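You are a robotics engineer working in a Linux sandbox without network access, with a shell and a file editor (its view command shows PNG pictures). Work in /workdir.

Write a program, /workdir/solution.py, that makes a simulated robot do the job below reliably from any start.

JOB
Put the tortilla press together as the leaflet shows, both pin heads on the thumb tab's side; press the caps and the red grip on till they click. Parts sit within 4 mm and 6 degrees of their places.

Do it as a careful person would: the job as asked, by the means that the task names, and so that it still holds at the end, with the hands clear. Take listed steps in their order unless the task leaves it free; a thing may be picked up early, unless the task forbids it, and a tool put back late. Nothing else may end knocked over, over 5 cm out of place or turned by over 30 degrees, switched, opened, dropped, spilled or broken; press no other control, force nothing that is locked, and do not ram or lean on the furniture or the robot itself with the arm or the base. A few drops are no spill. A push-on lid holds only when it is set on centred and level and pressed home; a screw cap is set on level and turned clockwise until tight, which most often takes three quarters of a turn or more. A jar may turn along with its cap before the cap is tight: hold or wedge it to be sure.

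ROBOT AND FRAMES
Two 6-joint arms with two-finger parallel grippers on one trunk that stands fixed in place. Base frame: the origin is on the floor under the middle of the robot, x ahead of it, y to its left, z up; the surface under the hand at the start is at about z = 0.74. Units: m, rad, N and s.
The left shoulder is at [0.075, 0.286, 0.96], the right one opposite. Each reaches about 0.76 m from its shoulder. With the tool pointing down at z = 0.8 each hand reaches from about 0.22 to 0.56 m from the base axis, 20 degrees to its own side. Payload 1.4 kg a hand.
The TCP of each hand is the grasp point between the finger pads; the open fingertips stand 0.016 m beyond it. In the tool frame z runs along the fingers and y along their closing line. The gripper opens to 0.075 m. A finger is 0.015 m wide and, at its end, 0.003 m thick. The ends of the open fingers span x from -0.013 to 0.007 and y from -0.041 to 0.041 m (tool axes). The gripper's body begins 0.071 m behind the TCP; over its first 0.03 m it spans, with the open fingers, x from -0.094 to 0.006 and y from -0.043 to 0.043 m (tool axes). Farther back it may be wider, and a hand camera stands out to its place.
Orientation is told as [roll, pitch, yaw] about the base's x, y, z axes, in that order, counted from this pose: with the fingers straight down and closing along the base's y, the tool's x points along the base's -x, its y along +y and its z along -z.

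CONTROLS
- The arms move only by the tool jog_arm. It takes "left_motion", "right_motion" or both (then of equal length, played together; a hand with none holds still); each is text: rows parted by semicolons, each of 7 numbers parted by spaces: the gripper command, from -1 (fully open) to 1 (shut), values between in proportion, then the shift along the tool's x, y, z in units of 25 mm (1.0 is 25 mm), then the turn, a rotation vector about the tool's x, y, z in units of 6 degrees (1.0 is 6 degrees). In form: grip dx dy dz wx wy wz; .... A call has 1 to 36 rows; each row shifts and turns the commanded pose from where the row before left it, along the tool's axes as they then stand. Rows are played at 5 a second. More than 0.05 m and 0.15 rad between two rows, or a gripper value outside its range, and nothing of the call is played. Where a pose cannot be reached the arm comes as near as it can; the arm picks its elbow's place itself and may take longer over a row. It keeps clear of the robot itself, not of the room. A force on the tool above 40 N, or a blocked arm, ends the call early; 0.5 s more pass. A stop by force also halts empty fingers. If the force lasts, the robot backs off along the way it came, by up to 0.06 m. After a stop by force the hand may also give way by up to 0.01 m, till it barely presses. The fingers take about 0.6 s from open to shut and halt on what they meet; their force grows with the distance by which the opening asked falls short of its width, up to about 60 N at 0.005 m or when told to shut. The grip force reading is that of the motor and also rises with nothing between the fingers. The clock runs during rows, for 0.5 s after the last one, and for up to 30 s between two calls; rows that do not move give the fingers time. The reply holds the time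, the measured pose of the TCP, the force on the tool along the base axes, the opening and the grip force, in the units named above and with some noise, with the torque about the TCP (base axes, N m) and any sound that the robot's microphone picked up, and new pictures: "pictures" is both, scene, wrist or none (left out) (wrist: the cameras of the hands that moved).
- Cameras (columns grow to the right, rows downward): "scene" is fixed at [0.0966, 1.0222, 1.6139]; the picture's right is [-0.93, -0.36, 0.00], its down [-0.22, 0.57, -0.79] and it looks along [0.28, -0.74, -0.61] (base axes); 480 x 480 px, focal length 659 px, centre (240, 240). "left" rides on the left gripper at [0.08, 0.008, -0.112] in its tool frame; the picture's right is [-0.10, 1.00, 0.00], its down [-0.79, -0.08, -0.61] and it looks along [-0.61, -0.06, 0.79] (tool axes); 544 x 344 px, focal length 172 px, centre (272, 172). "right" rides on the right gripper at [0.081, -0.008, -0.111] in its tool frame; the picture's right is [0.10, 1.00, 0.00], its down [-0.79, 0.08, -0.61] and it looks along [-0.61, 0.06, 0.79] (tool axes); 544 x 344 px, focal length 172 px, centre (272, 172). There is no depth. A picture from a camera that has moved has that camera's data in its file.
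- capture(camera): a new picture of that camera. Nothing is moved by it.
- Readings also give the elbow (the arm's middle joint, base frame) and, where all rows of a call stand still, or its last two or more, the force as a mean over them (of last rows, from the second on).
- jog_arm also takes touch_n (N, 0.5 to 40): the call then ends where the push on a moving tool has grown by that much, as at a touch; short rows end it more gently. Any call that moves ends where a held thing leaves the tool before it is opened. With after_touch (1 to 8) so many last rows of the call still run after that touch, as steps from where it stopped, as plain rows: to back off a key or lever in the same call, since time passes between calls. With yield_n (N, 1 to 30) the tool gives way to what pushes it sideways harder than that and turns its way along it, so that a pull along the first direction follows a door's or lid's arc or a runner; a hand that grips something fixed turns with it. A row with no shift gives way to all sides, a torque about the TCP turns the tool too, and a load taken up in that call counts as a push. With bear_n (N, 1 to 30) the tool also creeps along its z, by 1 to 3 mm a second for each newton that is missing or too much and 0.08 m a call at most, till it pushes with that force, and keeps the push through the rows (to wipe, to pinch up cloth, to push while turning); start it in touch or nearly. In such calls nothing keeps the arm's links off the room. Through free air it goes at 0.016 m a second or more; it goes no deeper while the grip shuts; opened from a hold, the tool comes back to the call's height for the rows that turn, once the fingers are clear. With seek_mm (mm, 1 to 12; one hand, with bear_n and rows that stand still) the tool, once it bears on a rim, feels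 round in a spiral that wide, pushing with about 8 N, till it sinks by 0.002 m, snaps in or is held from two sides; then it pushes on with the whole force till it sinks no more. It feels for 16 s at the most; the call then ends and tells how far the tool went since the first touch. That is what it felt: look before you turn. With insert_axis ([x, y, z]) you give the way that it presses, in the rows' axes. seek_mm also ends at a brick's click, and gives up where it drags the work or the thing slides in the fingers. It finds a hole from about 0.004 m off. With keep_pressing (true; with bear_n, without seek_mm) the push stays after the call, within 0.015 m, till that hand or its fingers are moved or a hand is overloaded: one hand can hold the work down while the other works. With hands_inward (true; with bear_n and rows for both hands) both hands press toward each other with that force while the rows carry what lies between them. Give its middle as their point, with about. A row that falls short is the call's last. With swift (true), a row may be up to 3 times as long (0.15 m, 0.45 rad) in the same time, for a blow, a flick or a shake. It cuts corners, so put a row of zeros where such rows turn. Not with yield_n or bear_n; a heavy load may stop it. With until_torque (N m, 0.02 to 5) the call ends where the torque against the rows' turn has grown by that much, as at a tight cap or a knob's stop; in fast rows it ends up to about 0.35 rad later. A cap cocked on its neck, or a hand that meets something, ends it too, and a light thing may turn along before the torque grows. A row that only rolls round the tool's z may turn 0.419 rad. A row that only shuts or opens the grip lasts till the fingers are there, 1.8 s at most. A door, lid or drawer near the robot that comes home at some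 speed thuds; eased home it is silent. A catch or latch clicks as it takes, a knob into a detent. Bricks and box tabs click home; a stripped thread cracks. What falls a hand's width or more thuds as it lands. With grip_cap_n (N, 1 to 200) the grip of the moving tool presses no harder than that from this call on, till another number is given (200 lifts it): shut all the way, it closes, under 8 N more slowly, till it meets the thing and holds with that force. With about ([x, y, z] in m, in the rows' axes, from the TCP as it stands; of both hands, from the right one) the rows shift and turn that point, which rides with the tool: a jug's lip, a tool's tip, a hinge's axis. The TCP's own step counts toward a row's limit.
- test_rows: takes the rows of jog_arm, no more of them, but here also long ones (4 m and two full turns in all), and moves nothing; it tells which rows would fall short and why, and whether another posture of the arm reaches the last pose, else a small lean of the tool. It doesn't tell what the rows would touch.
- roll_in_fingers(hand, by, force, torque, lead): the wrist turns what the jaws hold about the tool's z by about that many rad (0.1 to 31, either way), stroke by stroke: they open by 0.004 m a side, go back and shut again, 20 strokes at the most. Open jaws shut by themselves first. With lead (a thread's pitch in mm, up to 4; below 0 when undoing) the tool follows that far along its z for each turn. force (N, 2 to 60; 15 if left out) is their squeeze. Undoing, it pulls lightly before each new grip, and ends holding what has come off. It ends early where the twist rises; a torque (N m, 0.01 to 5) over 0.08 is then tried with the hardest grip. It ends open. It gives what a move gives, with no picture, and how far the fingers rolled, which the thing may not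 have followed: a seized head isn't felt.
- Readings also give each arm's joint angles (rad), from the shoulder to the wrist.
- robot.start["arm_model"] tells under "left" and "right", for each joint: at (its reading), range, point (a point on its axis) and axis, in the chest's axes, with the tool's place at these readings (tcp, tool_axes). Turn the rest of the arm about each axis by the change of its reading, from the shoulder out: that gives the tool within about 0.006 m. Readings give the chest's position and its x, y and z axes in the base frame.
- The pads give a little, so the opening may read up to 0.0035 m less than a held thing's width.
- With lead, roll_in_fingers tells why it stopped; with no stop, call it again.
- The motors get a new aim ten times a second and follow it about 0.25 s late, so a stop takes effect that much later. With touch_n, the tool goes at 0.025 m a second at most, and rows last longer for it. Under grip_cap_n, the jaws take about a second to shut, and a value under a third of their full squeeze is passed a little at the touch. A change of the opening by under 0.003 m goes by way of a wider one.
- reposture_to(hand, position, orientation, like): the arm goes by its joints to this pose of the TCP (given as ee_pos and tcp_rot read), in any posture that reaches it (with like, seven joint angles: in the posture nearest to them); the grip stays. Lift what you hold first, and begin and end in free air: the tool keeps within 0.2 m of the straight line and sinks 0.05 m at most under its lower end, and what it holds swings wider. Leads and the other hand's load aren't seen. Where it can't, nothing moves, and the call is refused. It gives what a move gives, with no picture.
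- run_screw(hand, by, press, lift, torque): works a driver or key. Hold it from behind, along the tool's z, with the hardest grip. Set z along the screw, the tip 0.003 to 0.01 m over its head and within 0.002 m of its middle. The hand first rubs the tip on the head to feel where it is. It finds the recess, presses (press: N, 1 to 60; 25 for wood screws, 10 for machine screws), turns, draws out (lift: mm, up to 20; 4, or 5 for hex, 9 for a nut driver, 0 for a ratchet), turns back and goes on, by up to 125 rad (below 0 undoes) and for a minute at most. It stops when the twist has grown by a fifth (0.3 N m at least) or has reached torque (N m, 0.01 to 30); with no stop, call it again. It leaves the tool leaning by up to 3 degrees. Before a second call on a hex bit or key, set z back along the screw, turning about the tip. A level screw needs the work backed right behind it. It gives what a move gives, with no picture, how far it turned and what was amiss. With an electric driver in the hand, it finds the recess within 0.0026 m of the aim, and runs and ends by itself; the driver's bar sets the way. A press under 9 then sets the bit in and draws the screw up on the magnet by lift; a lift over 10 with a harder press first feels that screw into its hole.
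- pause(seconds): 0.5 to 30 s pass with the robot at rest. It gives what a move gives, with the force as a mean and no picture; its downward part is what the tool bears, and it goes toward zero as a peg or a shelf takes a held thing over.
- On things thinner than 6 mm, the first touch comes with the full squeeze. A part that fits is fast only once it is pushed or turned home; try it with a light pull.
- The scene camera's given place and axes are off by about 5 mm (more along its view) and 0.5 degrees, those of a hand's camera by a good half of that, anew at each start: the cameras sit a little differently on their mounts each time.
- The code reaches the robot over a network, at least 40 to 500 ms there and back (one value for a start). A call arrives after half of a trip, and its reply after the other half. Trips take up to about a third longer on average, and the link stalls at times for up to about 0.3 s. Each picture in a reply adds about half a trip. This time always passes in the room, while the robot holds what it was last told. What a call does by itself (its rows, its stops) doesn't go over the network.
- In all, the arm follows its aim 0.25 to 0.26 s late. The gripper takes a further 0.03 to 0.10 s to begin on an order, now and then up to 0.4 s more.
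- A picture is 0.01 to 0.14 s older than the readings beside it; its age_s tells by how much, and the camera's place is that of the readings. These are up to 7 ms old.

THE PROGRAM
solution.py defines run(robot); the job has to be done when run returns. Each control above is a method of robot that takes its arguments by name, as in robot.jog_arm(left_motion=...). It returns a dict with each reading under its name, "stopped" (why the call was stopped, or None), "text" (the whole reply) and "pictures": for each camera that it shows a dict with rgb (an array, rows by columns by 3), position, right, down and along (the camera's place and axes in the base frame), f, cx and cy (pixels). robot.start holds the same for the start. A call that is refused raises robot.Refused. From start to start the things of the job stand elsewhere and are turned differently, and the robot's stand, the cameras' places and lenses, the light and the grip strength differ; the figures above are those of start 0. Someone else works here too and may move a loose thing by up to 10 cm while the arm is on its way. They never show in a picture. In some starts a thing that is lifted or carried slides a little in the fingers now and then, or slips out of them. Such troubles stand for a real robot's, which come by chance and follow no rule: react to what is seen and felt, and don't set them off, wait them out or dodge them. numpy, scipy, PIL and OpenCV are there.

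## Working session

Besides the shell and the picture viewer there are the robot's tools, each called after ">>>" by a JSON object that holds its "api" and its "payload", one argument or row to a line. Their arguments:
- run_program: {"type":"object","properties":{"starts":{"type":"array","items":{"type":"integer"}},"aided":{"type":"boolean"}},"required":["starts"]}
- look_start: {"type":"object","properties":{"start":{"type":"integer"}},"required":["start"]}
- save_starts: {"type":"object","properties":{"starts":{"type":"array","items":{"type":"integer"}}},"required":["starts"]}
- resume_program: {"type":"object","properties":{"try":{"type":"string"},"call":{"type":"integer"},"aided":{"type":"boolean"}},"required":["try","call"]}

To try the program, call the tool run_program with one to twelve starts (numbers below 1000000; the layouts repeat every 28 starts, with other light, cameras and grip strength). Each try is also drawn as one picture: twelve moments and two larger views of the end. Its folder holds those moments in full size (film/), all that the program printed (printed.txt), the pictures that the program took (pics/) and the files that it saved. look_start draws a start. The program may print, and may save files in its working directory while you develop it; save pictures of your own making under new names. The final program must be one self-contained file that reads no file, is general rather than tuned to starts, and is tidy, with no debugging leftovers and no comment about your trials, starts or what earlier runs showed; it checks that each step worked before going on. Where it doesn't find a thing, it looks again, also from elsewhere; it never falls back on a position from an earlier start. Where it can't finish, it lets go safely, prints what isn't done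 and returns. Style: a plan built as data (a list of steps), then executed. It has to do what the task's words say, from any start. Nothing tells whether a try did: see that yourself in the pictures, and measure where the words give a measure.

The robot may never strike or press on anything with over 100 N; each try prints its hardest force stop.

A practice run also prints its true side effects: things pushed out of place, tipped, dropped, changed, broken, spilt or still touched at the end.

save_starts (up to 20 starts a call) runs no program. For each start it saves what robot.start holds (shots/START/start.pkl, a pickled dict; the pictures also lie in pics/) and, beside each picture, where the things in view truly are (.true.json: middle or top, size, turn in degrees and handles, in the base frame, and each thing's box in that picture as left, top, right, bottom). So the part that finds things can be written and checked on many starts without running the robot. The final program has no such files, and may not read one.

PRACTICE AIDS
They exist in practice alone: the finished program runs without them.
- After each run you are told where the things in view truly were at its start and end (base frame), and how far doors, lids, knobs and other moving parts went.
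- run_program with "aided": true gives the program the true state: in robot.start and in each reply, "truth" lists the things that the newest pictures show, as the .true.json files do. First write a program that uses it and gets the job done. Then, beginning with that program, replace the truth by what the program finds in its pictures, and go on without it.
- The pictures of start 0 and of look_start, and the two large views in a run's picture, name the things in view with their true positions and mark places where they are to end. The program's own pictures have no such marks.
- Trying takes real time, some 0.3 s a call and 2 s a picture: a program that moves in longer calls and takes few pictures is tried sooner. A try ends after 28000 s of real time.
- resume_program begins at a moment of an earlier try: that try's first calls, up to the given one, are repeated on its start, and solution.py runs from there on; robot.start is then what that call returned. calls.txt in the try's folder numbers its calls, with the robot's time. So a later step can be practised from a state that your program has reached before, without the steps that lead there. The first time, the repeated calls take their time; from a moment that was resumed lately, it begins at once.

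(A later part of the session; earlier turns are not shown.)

```bash
cd /workdir; cat src/p1_shapes.py
```

```text
"""Puts the tortilla press together as its leaflet shows.

Every part has an edge model. A Kalman filter fits these models to the pictures and so keeps the
poses of the parts and the true poses of the hands. The job is a list of steps (PLAN); each step
steers by the pictures, checks its result and tries again where it has to.
"""
import cv2
import numpy as np
from scipy.spatial import ConvexHull
from scipy.spatial.transform import Rotation

MM = 0.001
DEG = np.pi / 180
TABLE = 0.74
UP = np.array([0.0, 0.0, 1.0])
HANDS = ("left", "right")
SIDE = {"left": 1, "right": -1}


class Trouble(Exception):
    """A step did not work as it should."""


# ---------------------------------------------------------------- poses

def turn(vector):
    return Rotation.from_rotvec(vector).as_matrix()


def turn_of(R):
    return Rotation.from_matrix(R).as_rotvec()


def pose(p=(0, 0, 0), R=np.eye(3)):
    T = np.eye(4)
    T[:3, :3], T[:3, 3] = R, p
    return T


def shift(x=0.0, y=0.0, z=0.0):
    return pose((x, y, z))


def spin(x=0.0, y=0.0, z=0.0):
    return pose(R=turn([x, y, z]))


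def twist(v):
    return pose(v[:3], turn(v[3:]))


def twist_of(T):
    return np.r_[T[:3, 3], turn_of(T[:3, :3])]


def inv(T):
    return pose(-T[:3, :3].T @ T[:3, 3], T[:3, :3].T)


def apply(T, points):
    return np.asarray(points) @ T[:3, :3].T + T[:3, 3]


def adjoint(T):
    A = np.zeros((6, 6))
    A[:3, :3] = A[3:, 3:] = T[:3, :3]
    A[:3, 3:] = np.cross(T[:3, 3], T[:3, :3].T).T
    return A


def between(A, B, t):
    return A @ twist(t * twist_of(inv(A) @ B))


def heading(T):
    return np.arctan2(T[1, 0], T[0, 0])


def norm(v):
    return np.linalg.norm(v, axis=-1)


FINGERS_DOWN = spin(y=np.pi)


def tool_turn(roll, pitch, yaw):
    return spin(z=yaw) @ spin(y=pitch) @ spin(x=roll) @ FINGERS_DOWN


# ---------------------------------------------------------------- shapes (in mm)

def circle(radius, n, centre=(0, 0)):
    a = np.arange(n) * 2 * np.pi / n
    return np.c_[np.cos(a), np.sin(a)] * radius + centre


def oblong(u0, u1, v0, v1, rounding=0):
    """A rectangle whose corners, counted from (u1, v1) anticlockwise, may be rounded."""
    outline = []
    corners = ((u1, v1, 1, 1), (u0, v1, -1, 1), (u0, v0, -1, -1), (u1, v0, 1, -1))
    for k, ((u, v, su, sv), r) in enumerate(zip(corners, np.broadcast_to(rounding, 4))):
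        a = (k + np.linspace(0, 1, 5 if r else 1)) * np.pi / 2
        outline.append(np.c_[u + r * (np.cos(a) - su), v + r * (np.sin(a) - sv)])
    return np.vstack(outline)


def lift_out(axis, outline, level):
    order = {"x": [2, 0, 1], "y": [0, 2, 1], "z": [0, 1, 2]}[axis]
    return np.c_[outline, np.full(len(outline), float(level))][:, order]


def prism(axis, outline, low, high, yaw=0, sharp=(True, True)):
    """A convex outline drawn out along an axis: its edges and its bounding planes.

    An edge is (start, end, normal of one face, normal of the other, whether it shows as a crease).
    """
    outline = np.asarray(outline, float)
    R = turn([0, 0, yaw * DEG])
    run = np.roll(outline, -1, 0) - outline
    N = lift_out(axis, np.c_[run[:, 1], -run[:, 0]] / norm(run)[:, None], 0) @ R.T
    along = lift_out(axis, [[0, 0]], 1)[0] @ R.T
    A, B = (lift_out(axis, outline, level) @ R.T * MM for level in (low, high))
    edges = []
    for i in range(len(outline)):
        edges += [(A[i - 1], A[i], N[i - 1], -along, sharp[0]), (B[i - 1], B[i], N[i - 1], along, sharp[1]),
                  (A[i], B[i], N[i - 1], N[i], N[i - 1] @ N[i] < 0.8)]
    return edges, [np.r_[np.c_[N, (N * A).sum(1)], [[*along, high * MM], [*-along, -low * MM]]]]


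def mouth(radius, centre, y, facing):
    """The rim of a bore along y."""
    P = lift_out("y", circle(radius, 16, centre), y) * MM
    normal = np.array([0.0, facing, 0.0])
    return [(P[i - 1], P[i], normal, normal, True) for i in range(16)], []


def blind(piece):
    """A piece that hides things and stands in the way but has no edges to go by."""
    return [], piece[1]


def depth_in(solids, points):
    """How deep each point lies in the nearest of the convex solids (below zero: outside)."""
    return np.max([(s[:, 3] - points @ s[:, :3].T).min(1) for s in solids], 0)


def hidden_by(solids, eye, points):
    rays, hidden = points - eye, np.zeros(len(points), bool)
    for s in solids:
        rate = rays @ s[:, :3].T
        t = (s[:, 3] - 0.2 * MM - s[:, :3] @ eye) / np.where(np.abs(rate) < 1e-12, 1e-12, rate)
        hidden |= np.where(rate < 0, t, 0).max(1).clip(0) < np.where(rate >= 0, t, 1).min(1).clip(max=1)
    return hidden


class Shape:
    """Points along the edges of a thing, its solids, and where its colour must show."""

    def __init__(self, pieces, step, colour=None, probes=()):
        a, b, n1, n2, crease = map(np.array, zip(*[e for edges, _ in pieces for e in edges]))
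        self.solids = [s for _, solids in pieces for s in solids]
        length = norm(b - a)
        count = np.maximum(1, np.round(length / (step * MM))).astype(int)
        i = np.repeat(np.arange(len(a)), count)
        t = np.concatenate([(np.arange(c) + 0.5) / c for c in count])
        self.points, self.spans = a[i] + (b - a)[i] * t[:, None], ((b - a) / count[:, None])[i]
        self.n1, self.n2, self.crease = n1[i], n2[i], crease[i]
        self.colour, self.probes = colour, np.array(probes, float) * MM

    def edges_facing(self, eye):
        view = eye - self.points
        view /= norm(view)[:, None]
        f1, f2 = (view * self.n1).sum(1), (view * self.n2).sum(1)
        return np.flatnonzero(((f1 > 0) != (f2 > 0)) | (self.crease & (f1 > 0.08) & (f2 > 0.08)))


# The base's frame lies on the table under the plate's middle; x runs to the lid's hinge, y to the caps.
EAR_IN, EAR_OUT = 21.2, 30.7
HINGE, PIVOT = (97.6, 30.0), (-97.1, 56.4)


def base_shape():
    pieces = [prism("z", circle(80, 96), 10.6, 19.5), prism("z", oblong(-113.1, 114.5, -EAR_OUT, EAR_OUT), 8.4, 16.3),
              prism("z", oblong(110.8, 114.5, -EAR_IN, EAR_IN), 16.3, 27.3)]
    for low, high in ((-EAR_OUT, -EAR_IN), (EAR_IN, EAR_OUT)):
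        for x0, x1, top, hole in ((-113.1, -81.2, 71.2, PIVOT), (82, 114.5, 44.7, HINGE)):
            pieces += [prism("y", oblong(x0, x1, 16.3, top, [6.6, 6.6, 0, 0]), low, high),
                       mouth(4.5, hole, low, -1), mouth(4.5, hole, high, 1)]
    return Shape(pieces, 2)


def lid_shape():
    knuckle = np.r_[oblong(77, 108.8, 0, 21.4, 5.5)[:9], [(72.5, 7), (72.5, 0.6)], oblong(77, 108.8, 0, 21.4, 5.5)[15:]]
    pieces = [prism("z", circle(80, 96), 0.6, 7.3), prism("y", knuckle, -20.3, 20.3),
              prism("y", [(77, 7.3), (77, 15.5), (41.8, 24.7), (-64.2, 24.7), (-74.2, 7.3)], -7.3, 7.3),
              prism("z", oblong(79, 99.8, -11, 11, [6, 0, 0, 6]), 2.5, 7.3, yaw=-125)]
    pieces += [prism("z", oblong(12, 72.5, -1.5, 1.5), 7.3, 8.5, yaw=a, sharp=(False, False))
               for a in (-135, -90, -45, 45, 90, 135)]
    return Shape(pieces + [mouth(4.4, (97.2, 9.9), s * 20.3, s) for s in (-1, 1)], 2)


def lever_shape():
    pieces = [prism("y", oblong(-12, 12, -11, 11, 5.5), -20.3, 20.3), prism("x", oblong(-7.5, 7.5, -10.1, 5.2), 12, 140.2),
              prism("x", circle(5.4, 24, (0, -1.2)), 140.2, 194.4)]
    return Shape(pieces + [mouth(4.3, (0, 0), s * 20.3, s) for s in (-1, 1)], 1.5)


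def board_shape(half_width):
    probes = [(x, s * (half_width - 10), 6) for x in (-100, -50, 0, 50, 100) for s in (-1, 1)]
    return Shape([prism("z", oblong(-115, 115, -half_width, half_width, 8), 0, 6.4, sharp=(False, False))], 3, "wood", probes)


# The small parts lie along y: a pin from its head, a cap and the grip from their open ends.
SHAPES = {
    "base": base_shape(), "lid": lid_shape(), "lever": lever_shape(),
    "lid board": board_shape(130), "pin board": board_shape(75),
    "pin": Shape([prism("y", circle(8.9, 24), 0, 12), prism("y", circle(3.9, 16), 12, 85.6, sharp=(True, False))],
                 1, "brass", [(0, y, 0) for y in (3, 9, 20, 35, 50, 65, 80)]),
    "cap": Shape([prism("y", circle(8.8, 24), 0, 15, sharp=(False, False))],
                 1, "black", [(x, y, 0) for x in (-4, 4) for y in (4, 12)]),
    "grip": Shape([prism("y", circle(10.8, 24), 0, 67, sharp=(True, False))],
                  1, "red", [(x, y, 0) for x in (-5, 5) for y in (6, 25, 45, 62)]),
}

# A finger in the tool's frame, as (x, distance from its inner face, z).
FINGER_BACK = [(5, 3.9, 14), (5, 4.7, 10), (5, 6.6, 0), (5, 8.6, -10), (5, 12.7, -20), (5, 17, -30), (5, 21, -40), (5, 24.5, -50)]
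FINGER_FRONT = [(-3, 0, 14), (-8.5, 0, 8), (-14, 0, 2), (-18.5, 0, -4.6), (-27, 0, -17.6), (-35, 0, -29.7)]


def finger_points(points, side, gap):
    return np.array(points, float) * [MM, side * MM, MM] + [0, side * gap / 2, 0]


def hand_solids(gap):
    """Convex solids that cover the gripper, with a little to spare."""
    tip = [(7, -0.5, 17), (-5, -0.5, 16), (7, 5, 17), (-5, 5, 16)]
    knee = [(8, -0.5, -10), (-24, -0.5, -10), (8, 10, -10), (-24, 4, -10)]
    root = [(8, -0.5, -72), (-62, -0.5, -72), (8, 33, -72), (8, 28, -52), (-62, 8, -72)]
    hulls = [finger_points(part, side, gap) for side in (-1, 1) for part in (tip + knee, knee + root)]
    for x0, x1, y, z0, z1 in ((-94, 8, 44, -105, -64), (-76, -12, 32, -200, -105)):
        hulls.append(np.array([(x, s * y, z) for x in (x0, x1) for s in (-1, 1) for z in (z0, z1)]) * MM)
    return [ConvexHull(points).equations * [1, 1, 1, -1] for points in hulls]
```

```bash
cd /workdir; cat src/p2_vision.py
```

```text
# ---------------------------------------------------------------- pictures

class Picture:
    """One camera picture with the edge and colour maps that the fits read."""

    def __init__(self, camera, data):
        self.camera, self.rgb, self.f = camera, data["rgb"], data["f"]
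        self.centre = np.array([data["cx"], data["cy"]]) - 0.5
        self.size = np.array(self.rgb.shape[1::-1])
        axes = Rotation.from_matrix(np.c_[data["right"], data["down"], data["along"]]).as_matrix()
        self.given_pose = pose(data["position"], axes)
        self.smooth = cv2.GaussianBlur(self.rgb.astype(np.float32), (0, 0), 0.5)
        self.maps = {}

    def project(self, points):
        return points[..., :2] / np.maximum(points[..., 2:], 1e-3) * self.f + self.centre

    def shows(self, points):
        at = self.project(points)
        return (points[..., 2] > 0.02) & (at > 3).all(-1) & (at < self.size - 4).all(-1)

    def cell(self, at):
        """Row and column of the pixels nearest to these places."""
        at = np.clip(np.rint(at).astype(int), 0, self.size - 1)
        return at[..., 1], at[..., 0]

    def edgelets(self, points, spans):
        """Place, normal and length in the picture of short edge pieces given in the camera's frame."""
        at = self.project(points)
        run = self.project(points + spans) - at
        length = norm(run) + 1e-9
        return at, np.c_[-run[:, 1], run[:, 0]] / length[:, None], np.minimum(length, 5)

    def edge_map(self, spread):
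        """For each of twelve directions, how near (within `spread` pixels) an edge of it lies."""
        if not self.maps.get(0):
            log = cv2.GaussianBlur(np.log(self.smooth + 20), (0, 0), 0.7)
            gx, gy = cv2.Sobel(log, -1, 1, 0, scale=1 / 8), cv2.Sobel(log, -1, 0, 1, scale=1 / 8)
            a, b = (gx * gx - gy * gy).mean(2), 2 * (gx * gy).mean(2)
            angle, steep = 0.5 * np.arctan2(b, a), np.sqrt(np.hypot(a, b))
            X, Y = np.meshgrid(*(np.arange(n, dtype=np.float32) for n in self.size))
            near = {k: cv2.remap(steep, X + k * np.cos(angle), Y + k * np.sin(angle), cv2.INTER_LINEAR) for k in (-2, -1, 1, 2)}
            peak = (steep - np.minimum(near[2], near[-2])).clip(0) * (steep >= np.maximum(near[1], near[-1]))
            edge = peak ** 2 / (peak ** 2 + 0.012 ** 2)
            self.maps[0] = [(edge * np.exp(-(np.sin(angle - k * np.pi / 12) / 0.27) ** 2)).astype(np.float32) for k in range(12)]
        if spread not in self.maps:
            disc = cv2.getStructuringElement(cv2.MORPH_ELLIPSE, (2 * spread + 1,) * 2)
            self.maps[spread] = np.array([cv2.GaussianBlur(cv2.dilate(m, disc), (0, 0), 0.8 * spread) for m in self.maps[0]])
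        return self.maps[spread]

    def edge_score(self, at, normals, spread):
        direction = np.rint(np.arctan2(normals[:, 1], normals[:, 0]) * 12 / np.pi).astype(int) % 12
        return self.edge_map(spread)[(direction, *self.cell(at))].mean(-1)

    def colour_map(self, colour):
        if colour not in self.maps:
            pixels = self.smooth[::4, ::4].reshape(-1, 3) + 1
            pale = pixels[(pixels.min(1) > 0.55 * pixels.max(1)) & (pixels.sum(1) > np.median(pixels.sum(1)))]
            white = np.median(pale, 0) if len(pale) > 50 else np.full(3, 190.0)
            r, g, b = np.moveaxis((self.smooth + 2) / white, 2, 0)
            self.maps.update(red=(g < 0.45 * r) & (r > 0.25), black=(r < 0.42) & (g < 0.42) & (b > 0.65 * r),
                             brass=(g > 0.62 * r) & (b < 0.47 * g), wood=(g > 0.55 * r) & (b < 0.68 * r))
        return self.maps[colour]

    def nearest_edges(self, at, normals, tolerance):
        """How far along its normal each place lies from the likeliest edge, and how clear that edge is."""
        s = np.arange(-3 * tolerance - 1.5, 3 * tolerance + 1.6, 0.5)
        profile = 0
        for k in (-1, 0, 1):
            q = (at + k * normals[:, ::-1] * [1, -1])[:, None] + normals[:, None] * s[:, None]
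            profile = profile + cv2.remap(self.smooth, q.astype(np.float32), None, cv2.INTER_CUBIC,
                                          borderMode=cv2.BORDER_REPLICATE) / 3
        steep = np.sqrt((((profile[:, 2:] - profile[:, :-2]) / (profile.mean(1, keepdims=True) + 20)) ** 2).mean(2))
        a, b, c = steep[:, :-2], steep[:, 1:-1], steep[:, 2:]
        is_peak = (b > a) & (b >= c)
        offset = np.where(is_peak, s[2:-2] + 0.25 * (a - c) / np.minimum(a - 2 * b + c, -1e-9), 0)
        clear = is_peak * b ** 2 / (b ** 2 + 0.02 ** 2)
        merit = clear * (b / steep.max(1, keepdims=True).clip(1e-6)) ** 0.7 * np.exp(-0.5 * (offset / (1.5 * tolerance)) ** 2)
        best = np.arange(len(at)), merit.argmax(1)
        return offset[best], clear[best]

    def motion(self, A, points):
        """How the pictures of a thing's points move with a twist of the thing; A is its pose in the camera."""
        seen = apply(A, points)
        rate = np.zeros((len(points), 2, 3))
        rate[:, 0, 0] = rate[:, 1, 1] = 1
        rate[:, :, 2] = -seen[:, :2] / seen[:, 2:]
        rate = (rate * (self.f / seen[:, 2])[:, None, None]) @ A[:3, :3]
        return np.concatenate([rate, np.cross(points[:, None], rate)], 2)

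    def edge_equations(self, A, points, spans, tolerance):
        """Normal equations for the twist that lays a thing's edges on the picture's, and the share that matches."""
        seen = apply(A, points)
        at, normals, length = self.edgelets(seen, spans @ A[:3, :3].T)
        blur = np.hypot(0.75, 0.35 * MM * self.f / seen[:, 2].clip(0.04))
        offset, clear = self.nearest_edges(at, normals, tolerance * np.median(blur) / 0.8)
        J = np.einsum("ni,nij->nj", normals, self.motion(A, points))
        weight = 0.3 * length * clear / blur ** 2 / (1 + (offset / (blur * tolerance)) ** 2) ** 2
        match = np.average(clear * np.exp(-0.5 * (offset / blur) ** 2), weights=length)
        return J.T @ (J * weight[:, None]), J.T @ (weight * offset), match


def nominal_mount(hand):
    vector = {"left": [-0.4965, -0.5476, 1.602], "right": [-0.5334, -0.484, 1.4157]}[hand]
    return pose([0.08, 0.008 * SIDE[hand], -0.1113], turn(vector))


def true_mount(picture, gap):
    """The camera's pose in the tool's frame, from the outline of the fingers; None if it does not show."""
    points, spans = [], []
    for outline in (FINGER_BACK, FINGER_FRONT):
        for side in (-1, 1):
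            P = finger_points(outline, side, gap)
            for a, b in zip(P, P[1:]):
                points += [a + (b - a) * t for t in (0.1, 0.3, 0.5, 0.7, 0.9)]
                spans += [(b - a) / 5] * 5
    points, spans, nominal = np.array(points), np.array(spans), inv(nominal_mount(picture.camera))
    at, normals, _ = picture.edgelets(apply(nominal, points), spans @ nominal[:3, :3].T)
    grid = np.stack(np.meshgrid(*[np.arange(-8, 9) * MM] * 3), -1).reshape(-1, 3)
    score = picture.edge_score(at + np.einsum("nij,gj->gni", picture.motion(nominal, points)[:, :, :3], grid), normals, 1)
    x = np.r_[grid[np.argmax(score - (norm(grid) / 0.03) ** 2)], 0, 0, 0]
    prior = np.diag(1 / np.array([3 * MM] * 3 + [0.2 * DEG] * 3) ** 2)
    for tolerance in (1.5, 1, 1, 1):
        H, b, match = picture.edge_equations(nominal @ twist(x), points, spans, tolerance)
        x += np.linalg.solve(H + prior, b - prior @ x)
    return inv(nominal @ twist(x)) if match > 0.7 else None


# ---------------------------------------------------------------- what is known of the world

def spread_of(x, y, z, roll, pitch, yaw):
    return np.array([x * MM, y * MM, z * MM, roll * DEG, pitch * DEG, yaw * DEG])


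def fading(A, B):
    """The share of a hand's own pose error that stays the same from one pose to another."""
    way = twist_of(inv(A) @ B)
    return np.exp(-(norm(way[:3]) / 0.35) ** 2 - (norm(way[3:]) / 1.2) ** 2)


class Frame:
    """A pose, given in its parent's frame, with six places in the filter's state for its error."""

    def __init__(self, index, shape=None):
        self.slot, self.shape = slice(6 * index, 6 * index + 6), shape
        self.local, self.parent, self.known = np.eye(4), None, False


class World:
    """A Kalman filter over the poses of the things, the hands and the joints' offsets."""

    FIT_SPREAD = spread_of(0.15, 0.15, 0.15, 0.1, 0.1, 0.1)
    HAND_SPREAD = spread_of(4, 4, 4, 0.9, 0.9, 0.9)
    GOOD_MATCH = 0.45

    def __init__(self, things):
        names = [*HANDS, *(hand + " joints" for hand in HANDS), "scene", *things]
        self.frames = {name: Frame(i, SHAPES[things[name]] if name in things else None) for i, name in enumerate(names)}
        self.things = list(things)
        self.x, self.P = np.zeros(6 * len(names)), np.zeros((6 * len(names),) * 2)
        self.mount = {hand: nominal_mount(hand) for hand in HANDS}
        self.joint_map, self.gripper, self.last_seen = {}, {}, {}
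        self.rng = np.random.default_rng(0)
        self.loosen("scene", spread_of(5, 5, 8, 0.5, 0.5, 0.5))
        for hand in HANDS:
            self.loosen(hand, self.HAND_SPREAD)
            self.loosen(hand + " joints", np.array([0.7, 2, 3, 3.5, 1.5, 1.7]) * DEG)

    def loosen(self, name, spread):
        slot = self.frames[name].slot
        self.P[slot, slot] += np.diag(np.square(spread))

    def put(self, name, T, spread, parent=None):
        """Sets a thing's pose (given in the room) anew."""
        frame = self.frames[name]
        frame.local, frame.parent, frame.known = inv(self.pose(parent)) @ T if parent else T, parent, True
        self.x[frame.slot] = self.P[frame.slot] = self.P[:, frame.slot] = 0
        self.loosen(name, spread)

    def hand_moved(self, hand, reading, joint_map, gap):
        self.frames[hand].local, self.joint_map[hand], self.gripper[hand] = reading, joint_map, hand_solids(gap)
        self.last_seen.setdefault(hand, reading)

    def _catch_up(self):
        """The part of a hand's error that joint offsets do not explain fades with the way that it has gone."""
        for hand in HANDS:
            frame, before = self.frames[hand], self.last_seen[hand]
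            keep, play = fading(before, frame.local), min(1.0, norm(before[:3, 3] - frame.local[:3, 3]) / 0.001)
            self.x[frame.slot] *= keep
            self.P[frame.slot] *= keep
            self.P[:, frame.slot] *= keep
            self.loosen(hand, self.HAND_SPREAD * np.sqrt(1 - keep ** 2 + 0.15 * play ** 2))
            self.last_seen[hand] = frame.local

    def error(self, name):
        frame = self.frames[name]
        if name not in HANDS:
            return self.x[frame.slot]
        offsets = self.x[self.frames[name + " joints"].slot]
        return self.x[frame.slot] * fading(self.last_seen[name], frame.local) + self.joint_map[name] @ offsets

    def pose(self, name, within=None):
        frame = self.frames[name]
        T = frame.local @ twist(self.error(name))
        T = self.pose(frame.parent) @ T if frame.parent else T
        return inv(self.pose(within)) @ T if within else T

    def camera(self, name):
        return self.pose(name) @ self.mount.get(name, np.eye(4))

    def sway(self, name):
        """How a frame's pose moves with the state, as a twist in the room's axes."""
        frame, A = self.frames[name], adjoint(self.pose(name))
        J = self.sway(frame.parent) if frame.parent else np.zeros((6, len(self.x)))
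        J[:, frame.slot] += A
        if name in HANDS:
            J[:, self.frames[name + " joints"].slot] += A @ self.joint_map[name]
        return J

    def relative_sway(self, name, other):
        return adjoint(inv(self.pose(name))) @ (self.sway(name) - self.sway(other))

    def solids(self):
        hands = [(hand, self.gripper[hand]) for hand in HANDS]
        return hands + [(name, self.frames[name].shape.solids) for name in self.things if self.frames[name].known]

    def in_view(self, picture, name):
        """The edge points of a thing that nothing known hides from the camera."""
        shape, camera, T = self.frames[name].shape, self.camera(picture.camera), self.pose(name)
        i = shape.edges_facing(apply(inv(T), camera[:3, 3]))
        i = i[picture.shows(apply(inv(camera) @ T, shape.points[i]))]
        for other, solids in self.solids():
            into = inv(self.pose(other))
            i = i[~hidden_by(solids, apply(into, camera[:3, 3]), apply(into @ T, shape.points[i]))]
        return shape.points[i], shape.spans[i]

    def _views(self, picture, names):
        """For each thing of which enough is in view: its edge points, their spans and their length in pixels."""
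        views = {}
        for name in names:
            points, spans = self.in_view(picture, name)
            A = inv(self.camera(picture.camera)) @ self.pose(name)
            length = picture.edgelets(apply(A, points), spans @ A[:3, :3].T)[2]
            if length.sum() > 20:
                views[name] = points, spans, length
        return views

    def _rough_fit(self, picture, names, prior_state):
        """Searches the few directions of the state that move the edges most, from coarse to fine."""
        views = self._views(picture, names)
        if not views:
            return
        values, vectors = np.linalg.eigh(self.P)
        root = vectors * np.sqrt(values.clip(0))
        share = min(1.0, 220 / sum(len(points) for points, _, _ in views.values()))
        parts = []
        for name, (points, spans, length) in views.items():
            i = self.rng.choice(len(points), max(6, int(share * len(points))), p=length / length.sum())
            A = inv(self.camera(picture.camera)) @ self.pose(name)
            parts.append((*picture.edgelets(apply(A, points[i]), spans[i] @ A[:3, :3].T)[:2],
                          picture.motion(A, points[i]) @ self.relative_sway(name, picture.camera)))
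        at, normals, motion = map(np.concatenate, zip(*parts))
        _, size, modes = np.linalg.svd((motion @ root).reshape(2 * len(at), -1) / np.sqrt(len(at)), full_matrices=False)
        if size[0] < 0.8:
            return
        size, modes = size[:8].clip(1e-3), root @ modes[:8].T
        at, motion = at + motion @ (prior_state - self.x), (motion @ modes).reshape(2 * len(at), -1)
        tries = self.rng.normal(size=(3000 if size[0] > 4 else 600, len(size))) * 1.2
        for spread in [s for s in (8, 8, 5, 5, 3, 3, 2, 2, 1, 1, 1) if s <= max(1, 0.6 * size[0])]:
            score = picture.edge_score(at + (tries @ motion.T).reshape(len(tries), -1, 2), normals, spread)
            best = tries[np.argsort(0.004 * (tries ** 2).sum(1) - score)[:50]]
            a, b, c = best[self.rng.integers(0, 50, (3, 800))]
            tries = np.r_[best, a + 0.5 * (b - c) + self.rng.normal(size=a.shape) * np.minimum(0.4 * spread / size, 0.3)]
        self.x = prior_state + modes @ best[0]

    def _fine_fit(self, picture, names, prior_state):
        """The iterated Kalman update; gives the matching share of each thing's edges, and the new covariance."""
        matches, gain = {}, np.eye(len(self.x))
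        for k, tolerance in enumerate((2, 1.4, 1, 1, 1)):
            views = self._views(picture, names) if k in (0, 2) else views
            information, pull, matches = np.zeros_like(self.P), np.zeros_like(self.x), {}
            for name, (points, spans, _) in views.items():
                A = inv(self.camera(picture.camera)) @ self.pose(name)
                H, b, matches[name] = picture.edge_equations(A, points, spans, tolerance)
                J = self.relative_sway(name, picture.camera)
                soften = J.T @ np.linalg.inv(np.eye(6) + H * self.FIT_SPREAD ** 2)
                information += soften @ H @ J
                pull += soften @ b
            gain = np.linalg.solve(np.eye(len(self.x)) + self.P @ information, self.P)
            self.x = prior_state + gain @ (pull + information @ (self.x - prior_state))
        return matches, (gain + gain.T) / 2

    def fit(self, picture, names):
        """Updates the state from those of the things that match the picture; gives the match of each in view."""
        self._catch_up()
        names, prior_state, result = [name for name in names if self.frames[name].known], self.x.copy(), {}
        while names:
            for _ in range(2):
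                self._rough_fit(picture, names, prior_state)
            matches, P = self._fine_fit(picture, names, prior_state)
            result.update(matches)
            if matches and min(matches.values()) >= self.GOOD_MATCH:
                self.P = P
                break
            self.x = prior_state.copy()
            names = [name for name in matches if name != min(matches, key=matches.get)]
        return result

    def candidates(self, picture, name, region, height, yaws, count=4):
        """The poses lying level within a region (x0, x1, y0, y1) whose edges and colour match the picture best."""
        shape, into = self.frames[name].shape, inv(self.camera(picture.camera))
        tile, found = 0.1, []
        for x in np.arange(region[0], region[1], tile) + tile / 2:
            for y in np.arange(region[2], region[3], tile) + tile / 2:
                middle = apply(into, [x, y, height])
                if not picture.shows(middle):
                    continue
                pixel = middle[2] / picture.f
                steps = np.arange(-tile / 2, tile / 2, np.clip(2.5 * pixel, 3 * MM, 6 * MM))
                grid = np.stack(np.meshgrid(steps, steps, [0.0]), -1).reshape(-1, 3)
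                for yaw in yaws:
                    A = into @ shift(x, y, height) @ spin(z=yaw)
                    offsets, bonus = grid, np.zeros(len(grid))
                    if shape.colour:
                        probes = apply(A, shape.probes) + (grid @ into[:3, :3].T)[:, None]
                        bonus = picture.colour_map(shape.colour)[picture.cell(picture.project(probes))].mean(1)
                        offsets, bonus = grid[bonus > 0.5], bonus[bonus > 0.5]
                    if len(offsets) == 0:
                        continue
                    eye = inv(A)[:3, 3]
                    i = self.rng.permutation(shape.edges_facing(eye))[:160]
                    i = i[~hidden_by(shape.solids, eye, shape.points[i])]
                    points = apply(A, shape.points[i])
                    normals = picture.edgelets(points, shape.spans[i] @ A[:3, :3].T)[1]
                    at = picture.project(points + (offsets @ into[:3, :3].T)[:, None])
                    score = picture.edge_score(at, normals, 2) + 0.5 * bonus
                    for k in np.argsort(-score)[:1]:
                        found.append((score[k], shift(*(offsets[k] + [x, y, height])) @ spin(z=yaw)))
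        chosen = []
        for _, T in sorted(found, key=lambda item: -item[0]):
            if len(chosen) < count and all(norm(T[:3, 3] - other[:3, 3]) > 0.02 for other in chosen):
                chosen.append(T)
        return chosen
```

```bash
cd /workdir; cat src/p3_arm.py
```

```text
# ---------------------------------------------------------------- arms

class Arm:
    """One arm: its kinematics, its newest readings and the joint angles that it was last told."""

    JOINTS = [0, 1, 3, 4, 5, 6]
    PLAY = np.array([4.5, 20, 12, 9.5, 11, 9.5]) * 0.001  # how far friction holds each joint behind its aim

    def __init__(self, start, hand):
        model, chest = start["arm_model"][hand], np.array(start["chest position"])
        self.zero, limits, points, axes = (np.array(model[key])[self.JOINTS] for key in ("at", "range", "point", "axis"))
        self.hand, self.points, self.axes = hand, points + chest, axes / norm(axes)[:, None]
        self.low, self.high = limits[:, 0] + [0.1, 0.1, 0.35, 0.06, 0.1, 0.06], limits[:, 1] - 0.06
        self.tool = pose(model["tcp"] + chest, Rotation.from_matrix(np.transpose(model["tool_axes"])).as_matrix())
        self.read(start)
        self.tool_in_camera = inv(Picture(hand, start["pictures"][hand]).given_pose) @ self.reading
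        self.aim, self.lead, self.grip = self.q.copy(), np.zeros(6), -1.0

    def read(self, reply):
        value = {key[len(self.hand) + 1:]: reply[key] for key in reply if key.startswith(self.hand + "_")}
        self.reading = shift(*value["ee_pos"]) @ tool_turn(*value["tcp_rot"])
        self.q, self.gap = np.array(value["joint angles"])[self.JOINTS], value["finger_gap"]
        self.force = np.array(value["ft_force"])

    def forward(self, q):
        """The tool's pose, and its twist (in its own axes) for a turn of each joint."""
        T, screws = np.eye(4), []
        for point, axis, R in zip(self.points, self.axes, turn(self.axes * (q - self.zero)[:, None])):
            direction = T[:3, :3] @ axis
            screws.append(np.r_[np.cross(apply(T, point), direction), direction])
            T = T @ pose(point - R @ point, R)
        T = T @ self.tool
        return T, adjoint(inv(T)) @ np.transpose(screws)

    def inverse(self, goal, q=None):
        """The joint angles for a pose, or None where it is out of reach."""
        q, weight = self.zero if q is None else q, np.array([1, 1, 1, 0.2, 0.2, 0.2])
        for _ in range(40):
            T, J = self.forward(q)
            error, J = twist_of(inv(T) @ goal) * weight, J * weight[:, None]
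            if norm(error) < 0.02 * MM:
                return q
            step = J.T @ np.linalg.solve(J @ J.T + 2e-5 * np.eye(6), error)
            q = np.clip(q + step * min(1, 0.4 / np.abs(step).max()), self.low, self.high)
        return None

    def aims_along(self, path, share=1.0):
        """Aims that make the joints follow a path: where one turns back, its aim crosses the friction's play."""
        aims, first = [], self.lead
        for before, q in zip([self.q, *path], path):
            self.lead = (self.lead + (q - before) / 0.0008).clip(-1, 1)
            aims.append(self.aim + q - self.q + share * (self.lead - first) * self.PLAY)
        return aims

    def rows(self, aims):
        poses = [self.forward(q)[0] for q in (self.aim, *aims)]
        steps = [twist_of(inv(a) @ b) / np.repeat([25 * MM, 6 * DEG], 3) for a, b in zip(poses, poses[1:])]
        return ";".join(" ".join("%.4f" % v for v in (self.grip, *step)) for step in steps)


class Rig:
    """The robot and what it knows: moves to true poses, grips and looks."""

    def __init__(self, robot, things):
        self.robot, self.world = robot, World(things)
        self.arms = {hand: Arm(robot.start, hand) for hand in HANDS}
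        self.take(robot.start)
        self.mounts = {hand: [] for hand in HANDS}
        for hand in HANDS:
            self.calibrate(Picture(hand, robot.start["pictures"][hand]))

    def take(self, reply):
        for hand, arm in self.arms.items():
            arm.read(reply)
            self.moved(hand)
        return reply

    def moved(self, hand):
        arm = self.arms[hand]
        self.world.hand_moved(hand, arm.reading, arm.forward(arm.q)[1], arm.gap)

    def calibrate(self, picture):
        mount = true_mount(picture, self.arms[picture.camera].gap)
        if mount is not None:
            nominal = nominal_mount(picture.camera)
            self.mounts[picture.camera].append(twist_of(inv(nominal) @ mount))
            self.world.mount[picture.camera] = nominal @ twist(np.median(self.mounts[picture.camera], 0))

    def picture(self, camera):
        picture = Picture(camera, self.robot.capture(camera=camera)["pictures"][camera])
        if camera == "scene":
            self.world.frames["scene"].local = picture.given_pose
        else:
            self.arms[camera].reading = picture.given_pose @ self.arms[camera].tool_in_camera
            self.moved(camera)
        return picture

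    def look(self, camera, names):
        return self.world.fit(self.picture(camera), names)

    def joints_for(self, hand, goal, q=None):
        """The joint angles at which the hand is expected to be truly at a pose, or None."""
        arm, world = self.arms[hand], self.world
        offsets = world.x[world.frames[hand + " joints"].slot]
        here = arm.forward(arm.q + offsets)[0]
        rest = twist_of(inv(here) @ world.pose(hand)) * fading(here, goal)
        q = arm.inverse(goal @ inv(twist(rest)), q if q is None else q + offsets)
        return q if q is None else q - offsets

    def travel(self, hand, goal):
        """A long move by the joints, from free air to free air."""
        arm, q = self.arms[hand], self.joints_for(hand, goal)
        if q is None:
            raise Trouble(f"the {hand} hand does not reach there")
        T, arm.lead = arm.forward(q)[0], ((q - arm.q) / 0.05).clip(-1, 1)
        orientation = Rotation.from_matrix((T @ inv(FINGERS_DOWN))[:3, :3]).as_euler("xyz")
        self.take(self.robot.reposture_to(hand=hand, position=T[:3, 3].tolist(), orientation=orientation.tolist(),
                                          like=np.insert(q, 2, 0).tolist()))
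        arm.aim = q
        self.play(hand, [q] * 2)

    def play(self, hand, aims, **options):
        arm = self.arms[hand]
        for k in range(0, len(aims), 36):
            reply = self.take(self.robot.jog_arm(**{hand + "_motion": arm.rows(aims[k:k + 36])}, pictures="none", **options))
            arm.aim = aims[k:k + 36][-1]
            if reply["stopped"] or "bear_n" in options:
                arm.aim, arm.lead = arm.q, np.zeros(6)
                break
        return reply

    def glide(self, hand, *goals, step=15 * MM, **options):
        """Straight moves through true poses."""
        arm, here, path = self.arms[hand], self.world.pose(hand), []
        for goal in goals:
            way = twist_of(inv(here) @ goal)
            count = int(np.ceil(max(norm(way[:3]) / step, norm(way[3:]) / min(0.08, 6 * step), 1e-9)))
            for k in range(count):
                path.append(self.joints_for(hand, between(here, goal, (k + 1) / count), path[-1] if path else arm.q))
                if path[-1] is None:
                    raise Trouble(f"the {hand} hand does not reach there")
            here = goal
        return self.play(hand, arm.aims_along(path + path[-1:]), **options)

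    def miss(self, hand, goal, point=(0, 0, 0)):
        """How far a point of the tool is from where it should be; a degree counts as 0.7 mm."""
        T = self.world.pose(hand)
        return norm(np.r_[apply(T, point) - apply(goal, point), 0.04 * turn_of(T[:3, :3] @ goal[:3, :3].T)])

    def trim(self, hand, goal, tolerance, point=(0, 0, 0), tries=12):
        """Nudges the joints until the hand rests at a pose in free air."""
        arm = self.arms[hand]
        for _ in range(tries):
            if self.miss(hand, goal, point) < tolerance:
                return True
            before, q = arm.q, self.joints_for(hand, goal, arm.q)
            if q is None:
                break
            aim = arm.aims_along([before + 0.9 * (q - before)], 0.7)[0]
            self.play(hand, [arm.aim + (aim - arm.aim) * t for t in (0.5, 0.85, 1, 1)])
            arm.lead = arm.lead * np.where(np.abs(arm.q - before) < 0.0015, 0.8, 1)
        return False

    def open_to(self, hand, gap, **options):
        """Sets the fingers' opening; zero shuts them."""
        arm = self.arms[hand]
        arm.grip = 1 - 2 * gap / 0.075
        return self.play(hand, [arm.aim] * 3, **options)
```

```bash
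cd /workdir; for f in dev/hook.py dev/ex.py dev/e3.py dev/e7.py dev/e8.py dev/build.py dev/tl.sh dev/mont.py dev/off.py; do echo "=== $f"; cat $f; done
```

```text
=== dev/hook.py


import pickle,os,json,sys,time
np.set_printoptions(linewidth=220,suppress=True,precision=1)
exec(open('/workdir/dev/dbg.py').read())
LOG=open('dev.txt','w',buffering=1)
def say(*a): print(*a,file=LOG)
def show(T): return '%s %s'%(T[:3,3]*1000,np.degrees(Rotation.from_matrix(T[:3,:3]).as_euler('xyz')))
class Counted:
    def __init__(s,robot,n=0): s.r=robot;s.start=robot.start;s.Refused=robot.Refused;s.n=n;s.truth=None
    def __getattr__(s,k):
        def f(**kw):
            s.n+=1;o=getattr(s.r,k)(**kw);s.last=o
            if k!='capture' and not (QUIET[0] and not o['stopped'] and 'reach' not in o['text']):
                hs=[h for h in HANDS if h+'_motion' in kw or kw.get('hand')==h]
                extra=[l for l in o['text'].split('\n') if not l.startswith(('time_s','left_','right_','chest','left joints','right joints'))]
                say(s.n,k[:4],*['%s p%s gap %.1f F%s'%(h[0],np.array(o[h+'_ee_pos'])*1000,o[h+'_finger_gap']*1000,o[h+'_ft_force']) for h in hs],{a:b for a,b in kw.items() if a not in('left_motion','right_motion','pictures','hand','position','orientation','like')} or '',*extra)
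            elif o.get('truth'): s.truth=o['truth']
            return o
        return f
_fit=World.fit
def fit(self,picture,names):
    T0=self.pose(picture.camera);r=_fit(self,picture,names);c=twist_of(inv(T0)@self.pose(picture.camera))
    if not getattr(self,'quiet',0):
        say('  ',CUR[0].n,'look',picture.camera,'d%.1f/%.1f'%(norm(c[:3])*1000,norm(c[3:])/DEG),' | '.join('%s %.2f %s'%(n,q,show(self.pose(n,self.frames[n].parent))) for n,q in r.items()))
        os.makedirs('ov',exist_ok=True);cv2.imwrite('ov/%03d_%s.jpg'%(CUR[0].n,picture.camera),overlay(self,picture)[:,:,::-1],[1,92])
    return r
World.fit=fit
CUR=[None];QUIET=[0]
_trim=Rig.trim
def trim(self,hand,goal,tolerance,point=(0,0,0),tries=12):
    QUIET[0]=1;n=CUR[0].n;m=self.miss(hand,goal,point);r=_trim(self,hand,goal,tolerance,point,tries);QUIET[0]=0;say('   trim %d calls %.1f -> %.1f'%(CUR[0].n-n,m*1000,self.miss(hand,goal,point)*1000));return r
Rig.trim=trim
def save(g,tag):
    w=g.world
    d=dict(n=g.robot.n,frames={k:(f.local,f.parent,f.known) for k,f in w.frames.items()},x=w.x,P=w.P,mount=w.mount,seen=w.last_seen,arms={h:a.__dict__ for h,a in g.arms.items()},
           job={k:v for k,v in g.__dict__.items() if k not in('robot','world','arms')},start=START[0])
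    pickle.dump(d,open('state_%s.pkl'%tag,'wb'));say('== saved',tag,'call',g.robot.n)
START=[None]
def begin(robot,make,resume=None):
    if not resume:
        START[0]=robot.start;CUR[0]=Counted(robot);return make(CUR[0])
    d=pickle.load(open(resume,'rb'));c=CUR[0]=Counted(robot,d['n']);now=robot.start;c.start=START[0]=d['start'];g=make(c);w=g.world
    for k,(a,b,e) in d['frames'].items(): f=w.frames[k];f.local,f.parent,f.known=a,b,e
    w.x,w.P,w.mount=d['x'],d['P'],d['mount'];g.__dict__.update(d['job'])
    for h in HANDS: g.arms[h].__dict__.update(d['arms'][h])
    w.last_seen=d['seen'];g.take(now);return g
=== dev/ex.py

THINGS={'base':'base','lid':'lid','lever':'lever','lid board':'lid board','pin board':'pin board','pin1':'pin','pin2':'pin','cap1':'cap','cap2':'cap','grip':'grip'}
def tp(x,y,z,r=0,p=0,w=0): return shift(x*MM,y*MM,z*MM)@tool_turn(r*DEG,p*DEG,w*DEG)
def mm(x=0,y=0,z=0): return shift(x*MM,y*MM,z*MM)
def level(T): return shift(*T[:3,3])@spin(z=heading(T))
def seed(g,start):
    sys.path.insert(0,'/workdir/dev');from geo import true_pose
    tr=json.load(open(f'/workdir/shots/{start}/pics/000_scene.true.json'))['things'];by=lambda n:[true_pose(t) for t in tr if t['name']==n]
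    for n,T in zip(THINGS,by('press base')+by('press lid')+by('press lever')+by('lid board')+by('pin board')+by('brass pin')+by('pin cap')+by('lever grip')):
        g.world.put(n,T,spread_of(3,3,.3,.1,.1,2) if n in('base','lid board','pin board') else spread_of(3,3,.7,.5,.5,2))
def servo(g,hand,goal,looks,tol=1.0,tries=3,point=(0,0,0),**kw):
    if g.miss(hand,goal())>0.006: g.glide(hand,goal(),**kw)
    for k in range(tries):
        g.trim(hand,goal(),0.8*tol*MM,point)
        for c,n in looks: g.look(c,n)
        e=(apply(g.world.pose(hand),point)-apply(goal(),point))*1000;a=turn_of(g.world.pose(hand)[:3,:3]@goal()[:3,:3].T)/DEG
        say('   servo',e,a)
        if g.miss(hand,goal(),point)<1.2*tol*MM: return True
def attach(g,hand,name,sp=(1.5,1.5,1.5,1.5,2,1.5)): g.world.put(name,g.world.pose(name),spread_of(*sp),hand)
def carry_goal(g,hand,name,T): return T@inv(g.world.pose(name,hand))
def bring(g,hand,name,T,looks,tol=1.0,at=(0,0,0),**kw):
    return servo(g,hand,lambda:carry_goal(g,hand,name,g.world.pose('base')@T),looks,tol,point=apply(g.world.pose(name,hand),np.array(at)*MM),**kw)
def sp(x=0,y=0,z=0): return spin(x*DEG,y*DEG,z*DEG)
def rel(g,n,at=(0,0,0)): A=g.world.pose(n,'base');say('   REL',n,show(A@mm(*at)))
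def feed(g,h,n,T,d0,d1,tip,steps=30,step=2.5,owe=12,circle=1.5):
    w=g.world;a=g.arms[h];owed=0;k=0
    def state(): A=inv(T(0))@w.pose(n,'base');return A,(apply(A,tip)-tip)*1000
    for it in range(steps):
        A,e=state();d=e[1]
        if d>d1-0.5: return True
        adv=min(step,d1-d,owe-owed);off=np.zeros(2)
        if adv<0.5*step and d<d1-step: k+=1;off=circle*np.array([np.cos(2.4*k),np.sin(2.4*k)])*min(1.5,np.sqrt(k/4))
        goal=carry_goal(g,h,n,w.pose('base')@mm(off[0],0,off[1])@T(d+adv))
        QUIET[0]=1;q=g.joints_for(h,goal,a.q);before=a.q;aim=a.aims_along([q],0.7)[0];r=g.play(h,[a.aim+(aim-a.aim)*t for t in (0.5,0.85,1,1)]);QUIET[0]=0
        a.lead=a.lead*np.where(np.abs(a.q-before)<0.0015,0.8,1)
        A,e=state();owed=max(0,owed+adv-(e[1]-d));say('    feed',g.robot.n,e,turn_of(A[:3,:3])/DEG,'owed %.1f'%owed,off,a.force)
=== dev/e3.py

def run(robot):
    g=begin(robot,lambda r:Rig(r,THINGS));w=g.world;seed(g,0);P=w.pose
    for h in HANDS: g.travel(h,tp(490,220*SIDE[h],960,0,-15,0))
    g.look('left',['base','lid','lever','lid board']);g.look('right',['base','pin board','pin1','pin2','cap1','cap2','grip'])
    # stiffness: press the shut right fingers on the table
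    log=[];a=g.arms['right'];g.open_to('right',0)
    for o in ((0,-30,90),(0,-30,0),(25,0,0)):
        g.travel('right',tp(300,-330,840,*o));g.glide('right',tp(300,-330,757,*o))
        for F in ((0,0,-5),(0,0,-10),(0,3,-12),(3,0,-14),(0,-4,-15),(-4,0,-15),(0,0,-8)):
            T,J=a.forward(a.q);aim=a.q+J[:3].T@T[:3,:3].T@np.array(F)/np.array([80,80,80,30,15,15])
            r=g.play('right',[a.aim+(aim-a.aim)*t for t in np.linspace(0,1,6)[1:]]+[aim]*3)
            T,J=a.forward(a.q);log.append((a.aim-a.q,-J.T@np.r_[T[:3,:3].T@a.force,T[:3,:3].T@r['right_torque']],r['stopped']))
        q=g.joints_for('right',tp(300,-330,840,*o));g.play('right',[a.aim+(q-a.aim)*t for t in np.linspace(0,1,10)[1:]])
    pickle.dump(log,open('log.pkl','wb'));g.open_to('right',0.075)
    g.travel('right',tp(330,-270,930,0,-15,30))
    G=tp(-97,0,64,0,-15,0)
    g.travel('left',mm(z=70)@P('base')@G);g.look('left',['base'])
    servo(g,'left',lambda:mm(z=35)@P('base')@G,[('left',['base'])],2)
    g.glide('left',P('base')@G)
    g.open_to('left',0);attach(g,'left','base');g.look('left',['base'])
    goal=carry_goal(g,'left','base',shift(0.33,0,TABLE))
    g.glide('left',goal,step=0.01);g.glide('left',goal,step=0.01)
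    w.loosen('base',spread_of(3,3,3,2,3,3));w.loosen('left',w.HAND_SPREAD*1.5);g.look('left',['base']);say('base',show(P('base')))
    g.open_to('left',0.075);w.put('base',level(mm(z=(TABLE-P('base')[2,3])*1000)@P('base')),spread_of(7,7,.3,.1,.1,3));w.loosen('left',w.HAND_SPREAD)
    g.glide('left',mm(z=70)@P('left'));g.look('left',['base','lid board']);g.look('right',['base','pin board'])
    save(g,'base')
    G=tp(8,0,27,0,-15,0)
    g.travel('left',mm(z=100)@P('lid')@G);g.open_to('left',0.036);g.look('left',['lid','lever'])
    servo(g,'left',lambda:mm(z=25)@P('lid')@G,[('left',['lid'])],2)
    servo(g,'left',lambda:P('lid')@G,[('left',['lid'])],2,step=0.008)
    g.open_to('left',0);attach(g,'left','lid');g.look('left',['lid'])
    g.glide('left',mm(z=90)@P('left'),step=0.01);w.loosen('lid',spread_of(1,1,1,1,3,1));g.look('left',['lid','lever']);say('lid',show(P('lid')))
    save(g,'lidup')
    g.travel('right',P('base')@tp(140,-140,80,0,-20,0))
    S=mm(0.3,0,20.1);L=[('left',['lid','base']),('right',['lid','base'])];K=(97,0,0)
    g.glide('left',mm(z=30)@P('left'),carry_goal(g,'left','lid',P('base')@mm(z=85)@S))
    for c,n in L: g.look(c,n)
    bring(g,'left','lid',mm(z=65)@S,L,2,at=K)
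    bring(g,'left','lid',mm(0,5,33)@S@sp(x=10),L,1.2,at=K,step=0.006)
    for T in (mm(0,5,27)@S@sp(x=10),mm(0,5,22)@S@sp(x=10),mm(0,-2,21)@S@sp(x=10),mm(0,-1,13)@S):
        g.glide('left',carry_goal(g,'left','lid',P('base')@T),step=0.003)
        for c,n in L: g.look(c,n)
        rel(g,'lid',K)
    bring(g,'left','lid',mm(0,0,9)@S,L,1,at=K,step=0.003,tries=2)
    for z in (2,-4,-8):
        g.glide('left',carry_goal(g,'left','lid',P('base')@mm(z=z)@S),step=0.003)
        for c,n in L: g.look(c,n)
        rel(g,'lid',K)
    g.open_to('left',0.036);w.put('lid',P('lid'),spread_of(2,1,2,1,1,1),'base')
    g.glide('left',mm(z=70)@P('left'))
    for c,n in L: g.look(c,n)
    save(g,'lidin')
=== dev/e7.py

def run(robot):
    g=begin(robot,lambda r:Rig(r,THINGS),'/workdir/runs/017_start0/state_lidin.pkl');w=g.world;P=w.pose;h='right';n='pin1'
    g.glide(h,mm(z=70)@P(h))
    g.travel('left',P('base')@tp(140,150,90,0,-20,0))
    G=lambda:shift(*P(n)[:3,3])@spin(z=heading(P(n)))@tp(0,27,0,0,-25,90)@mm(z=-9)
    L=[(h,[n,'pin2','pin board'])]
    g.travel(h,mm(z=80)@G());g.open_to(h,0.026);g.look(*L[0])
    servo(g,h,lambda:mm(z=22)@G(),L,1.5)
    servo(g,h,G,L,1.5,step=0.006,tries=2)
    g.open_to(h,0);attach(g,h,n,(2,2,2,3,0.1,3));g.look(h,[n])
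    g.glide(h,mm(z=50)@P(h),step=0.01);w.loosen(n,spread_of(1,1,1,2,0,1));g.look(h,[n])
    save(g,'pinup')
    T=lambda d:mm(HINGE[0],-EAR_OUT-87+d,HINGE[1]);L=[(h,[n,'base','lid']),('left',[n,'base','lid'])]
    g.glide(h,carry_goal(g,h,n,P('base')@mm(z=25)@T(-15)))
    for c in L: g.look(*c)
    bring(g,h,n,T(-4),L,0.8,at=(0,87,0),step=0.006);rel(g,n,(0,87,0))
    save(g,'pinat')
    a=g.arms[h];axis=P(n,h)[:3,1]
    g.play(h,[a.aim]*3,bear_n=5,seek_mm=4,insert_axis=axis.tolist())
    w.loosen(n,spread_of(1,1,1,2,0,1));w.loosen('base',spread_of(2,2,0,0,0,1));w.loosen('lid',spread_of(1,1,.5,.3,.3,1))
    for c in L: g.look(*c)
    rel(g,n,(0,87,0));save(g,'seek')
=== dev/e8.py

def run(robot):
    g=begin(robot,lambda r:Rig(r,THINGS),'/workdir/runs/018_start0/state_pinat.pkl');w=g.world;P=w.pose;h='right';n='pin1'
    T=lambda d:mm(HINGE[0],-EAR_OUT-87+d,HINGE[1]);L=[(h,[n,'base','lid']),('left',[n,'base','lid'])];tip=np.array([0,87*MM,0])
    g.glide('left',P('base')@tp(175,65,70,0,-22,0))
    for c in L[::-1]: g.look(*c);rel(g,n,(0,87,0))
    rel(g,'lid',(97.2,0,9.9))
    for d0,d1 in ((-3,5),(5,16),(16,38)):
        ok=feed(g,h,n,T,d0,d1,tip,steps=16)
        w.loosen(n,spread_of(.3,.5,.3,1,0,.5));w.loosen('base',spread_of(1,1,0,0,0,.5));w.loosen('lid',spread_of(1,1,.2,.1,.1,.5))
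        for c in L: g.look(*c)
        rel(g,n,(0,87,0));rel(g,'lid',(97.2,0,9.9))
        if not ok: break
    save(g,'fed')
=== dev/build.py
import sys
parts=['src/p1_shapes.py','src/p2_vision.py','src/p3_arm.py']+sys.argv[1:]
open('solution.py','w').write(''.join(open(p).read() for p in parts))
=== dev/tl.sh
#!/bin/bash
# short view of the newest log: tl.sh [from-pattern] [width]
D=$(ls -d /workdir/runs/* | tail -1); echo $D; sed -n "/${1:-.}/,\$p" $D/dev.txt | sed -E 's/(\| )?([a-z0-9 ]+ [01]\.[0-9]{2}) \[[^]]*\] \[[^]]*\]/\2/g' | cut -c1-${2:-330}
=== dev/mont.py
import sys
from PIL import Image, ImageDraw
def mont(files,out='/tmp/a.png',scale=2,cols=2,crop=None):
    ims=[]
    for f in files:
        im=Image.open(f).convert('RGB') if isinstance(f,str) else Image.fromarray(f)
        if crop: im=im.crop(crop)
        im=im.resize((int(im.width*scale),int(im.height*scale)),Image.BICUBIC)
        if isinstance(f,str): ImageDraw.Draw(im).text((3,3),f.split('/')[-1],fill=(255,255,0))
        ims.append(im)
    w=max(i.width for i in ims);h=max(i.height for i in ims);cols=min(cols,len(ims))
    W=Image.new('RGB',(w*cols,h*((len(ims)+cols-1)//cols)))
    for i,im in enumerate(ims): W.paste(im,(w*(i%cols),h*(i//cols)))
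    W.save(out)
if __name__=='__main__':
    a=sys.argv[1:]; crop=None
    if a[0].startswith('crop='): crop=tuple(map(int,a.pop(0)[5:].split(',')))
    mont(a[2:],scale=float(a[0]),cols=int(a[1]),crop=crop)
=== dev/off.py
import sys,pickle,json,time,glob,os; sys.path.insert(0,'/workdir/dev')
from mont import mont
exec(''.join(open('/workdir/'+p).read() for p in sorted(glob.glob('src/p[1-4]_*.py',root_dir='/workdir')))+open('/workdir/dev/dbg.py').read())
from geo import true_pose
np.set_printoptions(linewidth=200,suppress=True,precision=2)
def tp(x,y,z,r,p,w): return shift(x,y,z)@tool_turn(r*DEG,p*DEG,w*DEG)
```

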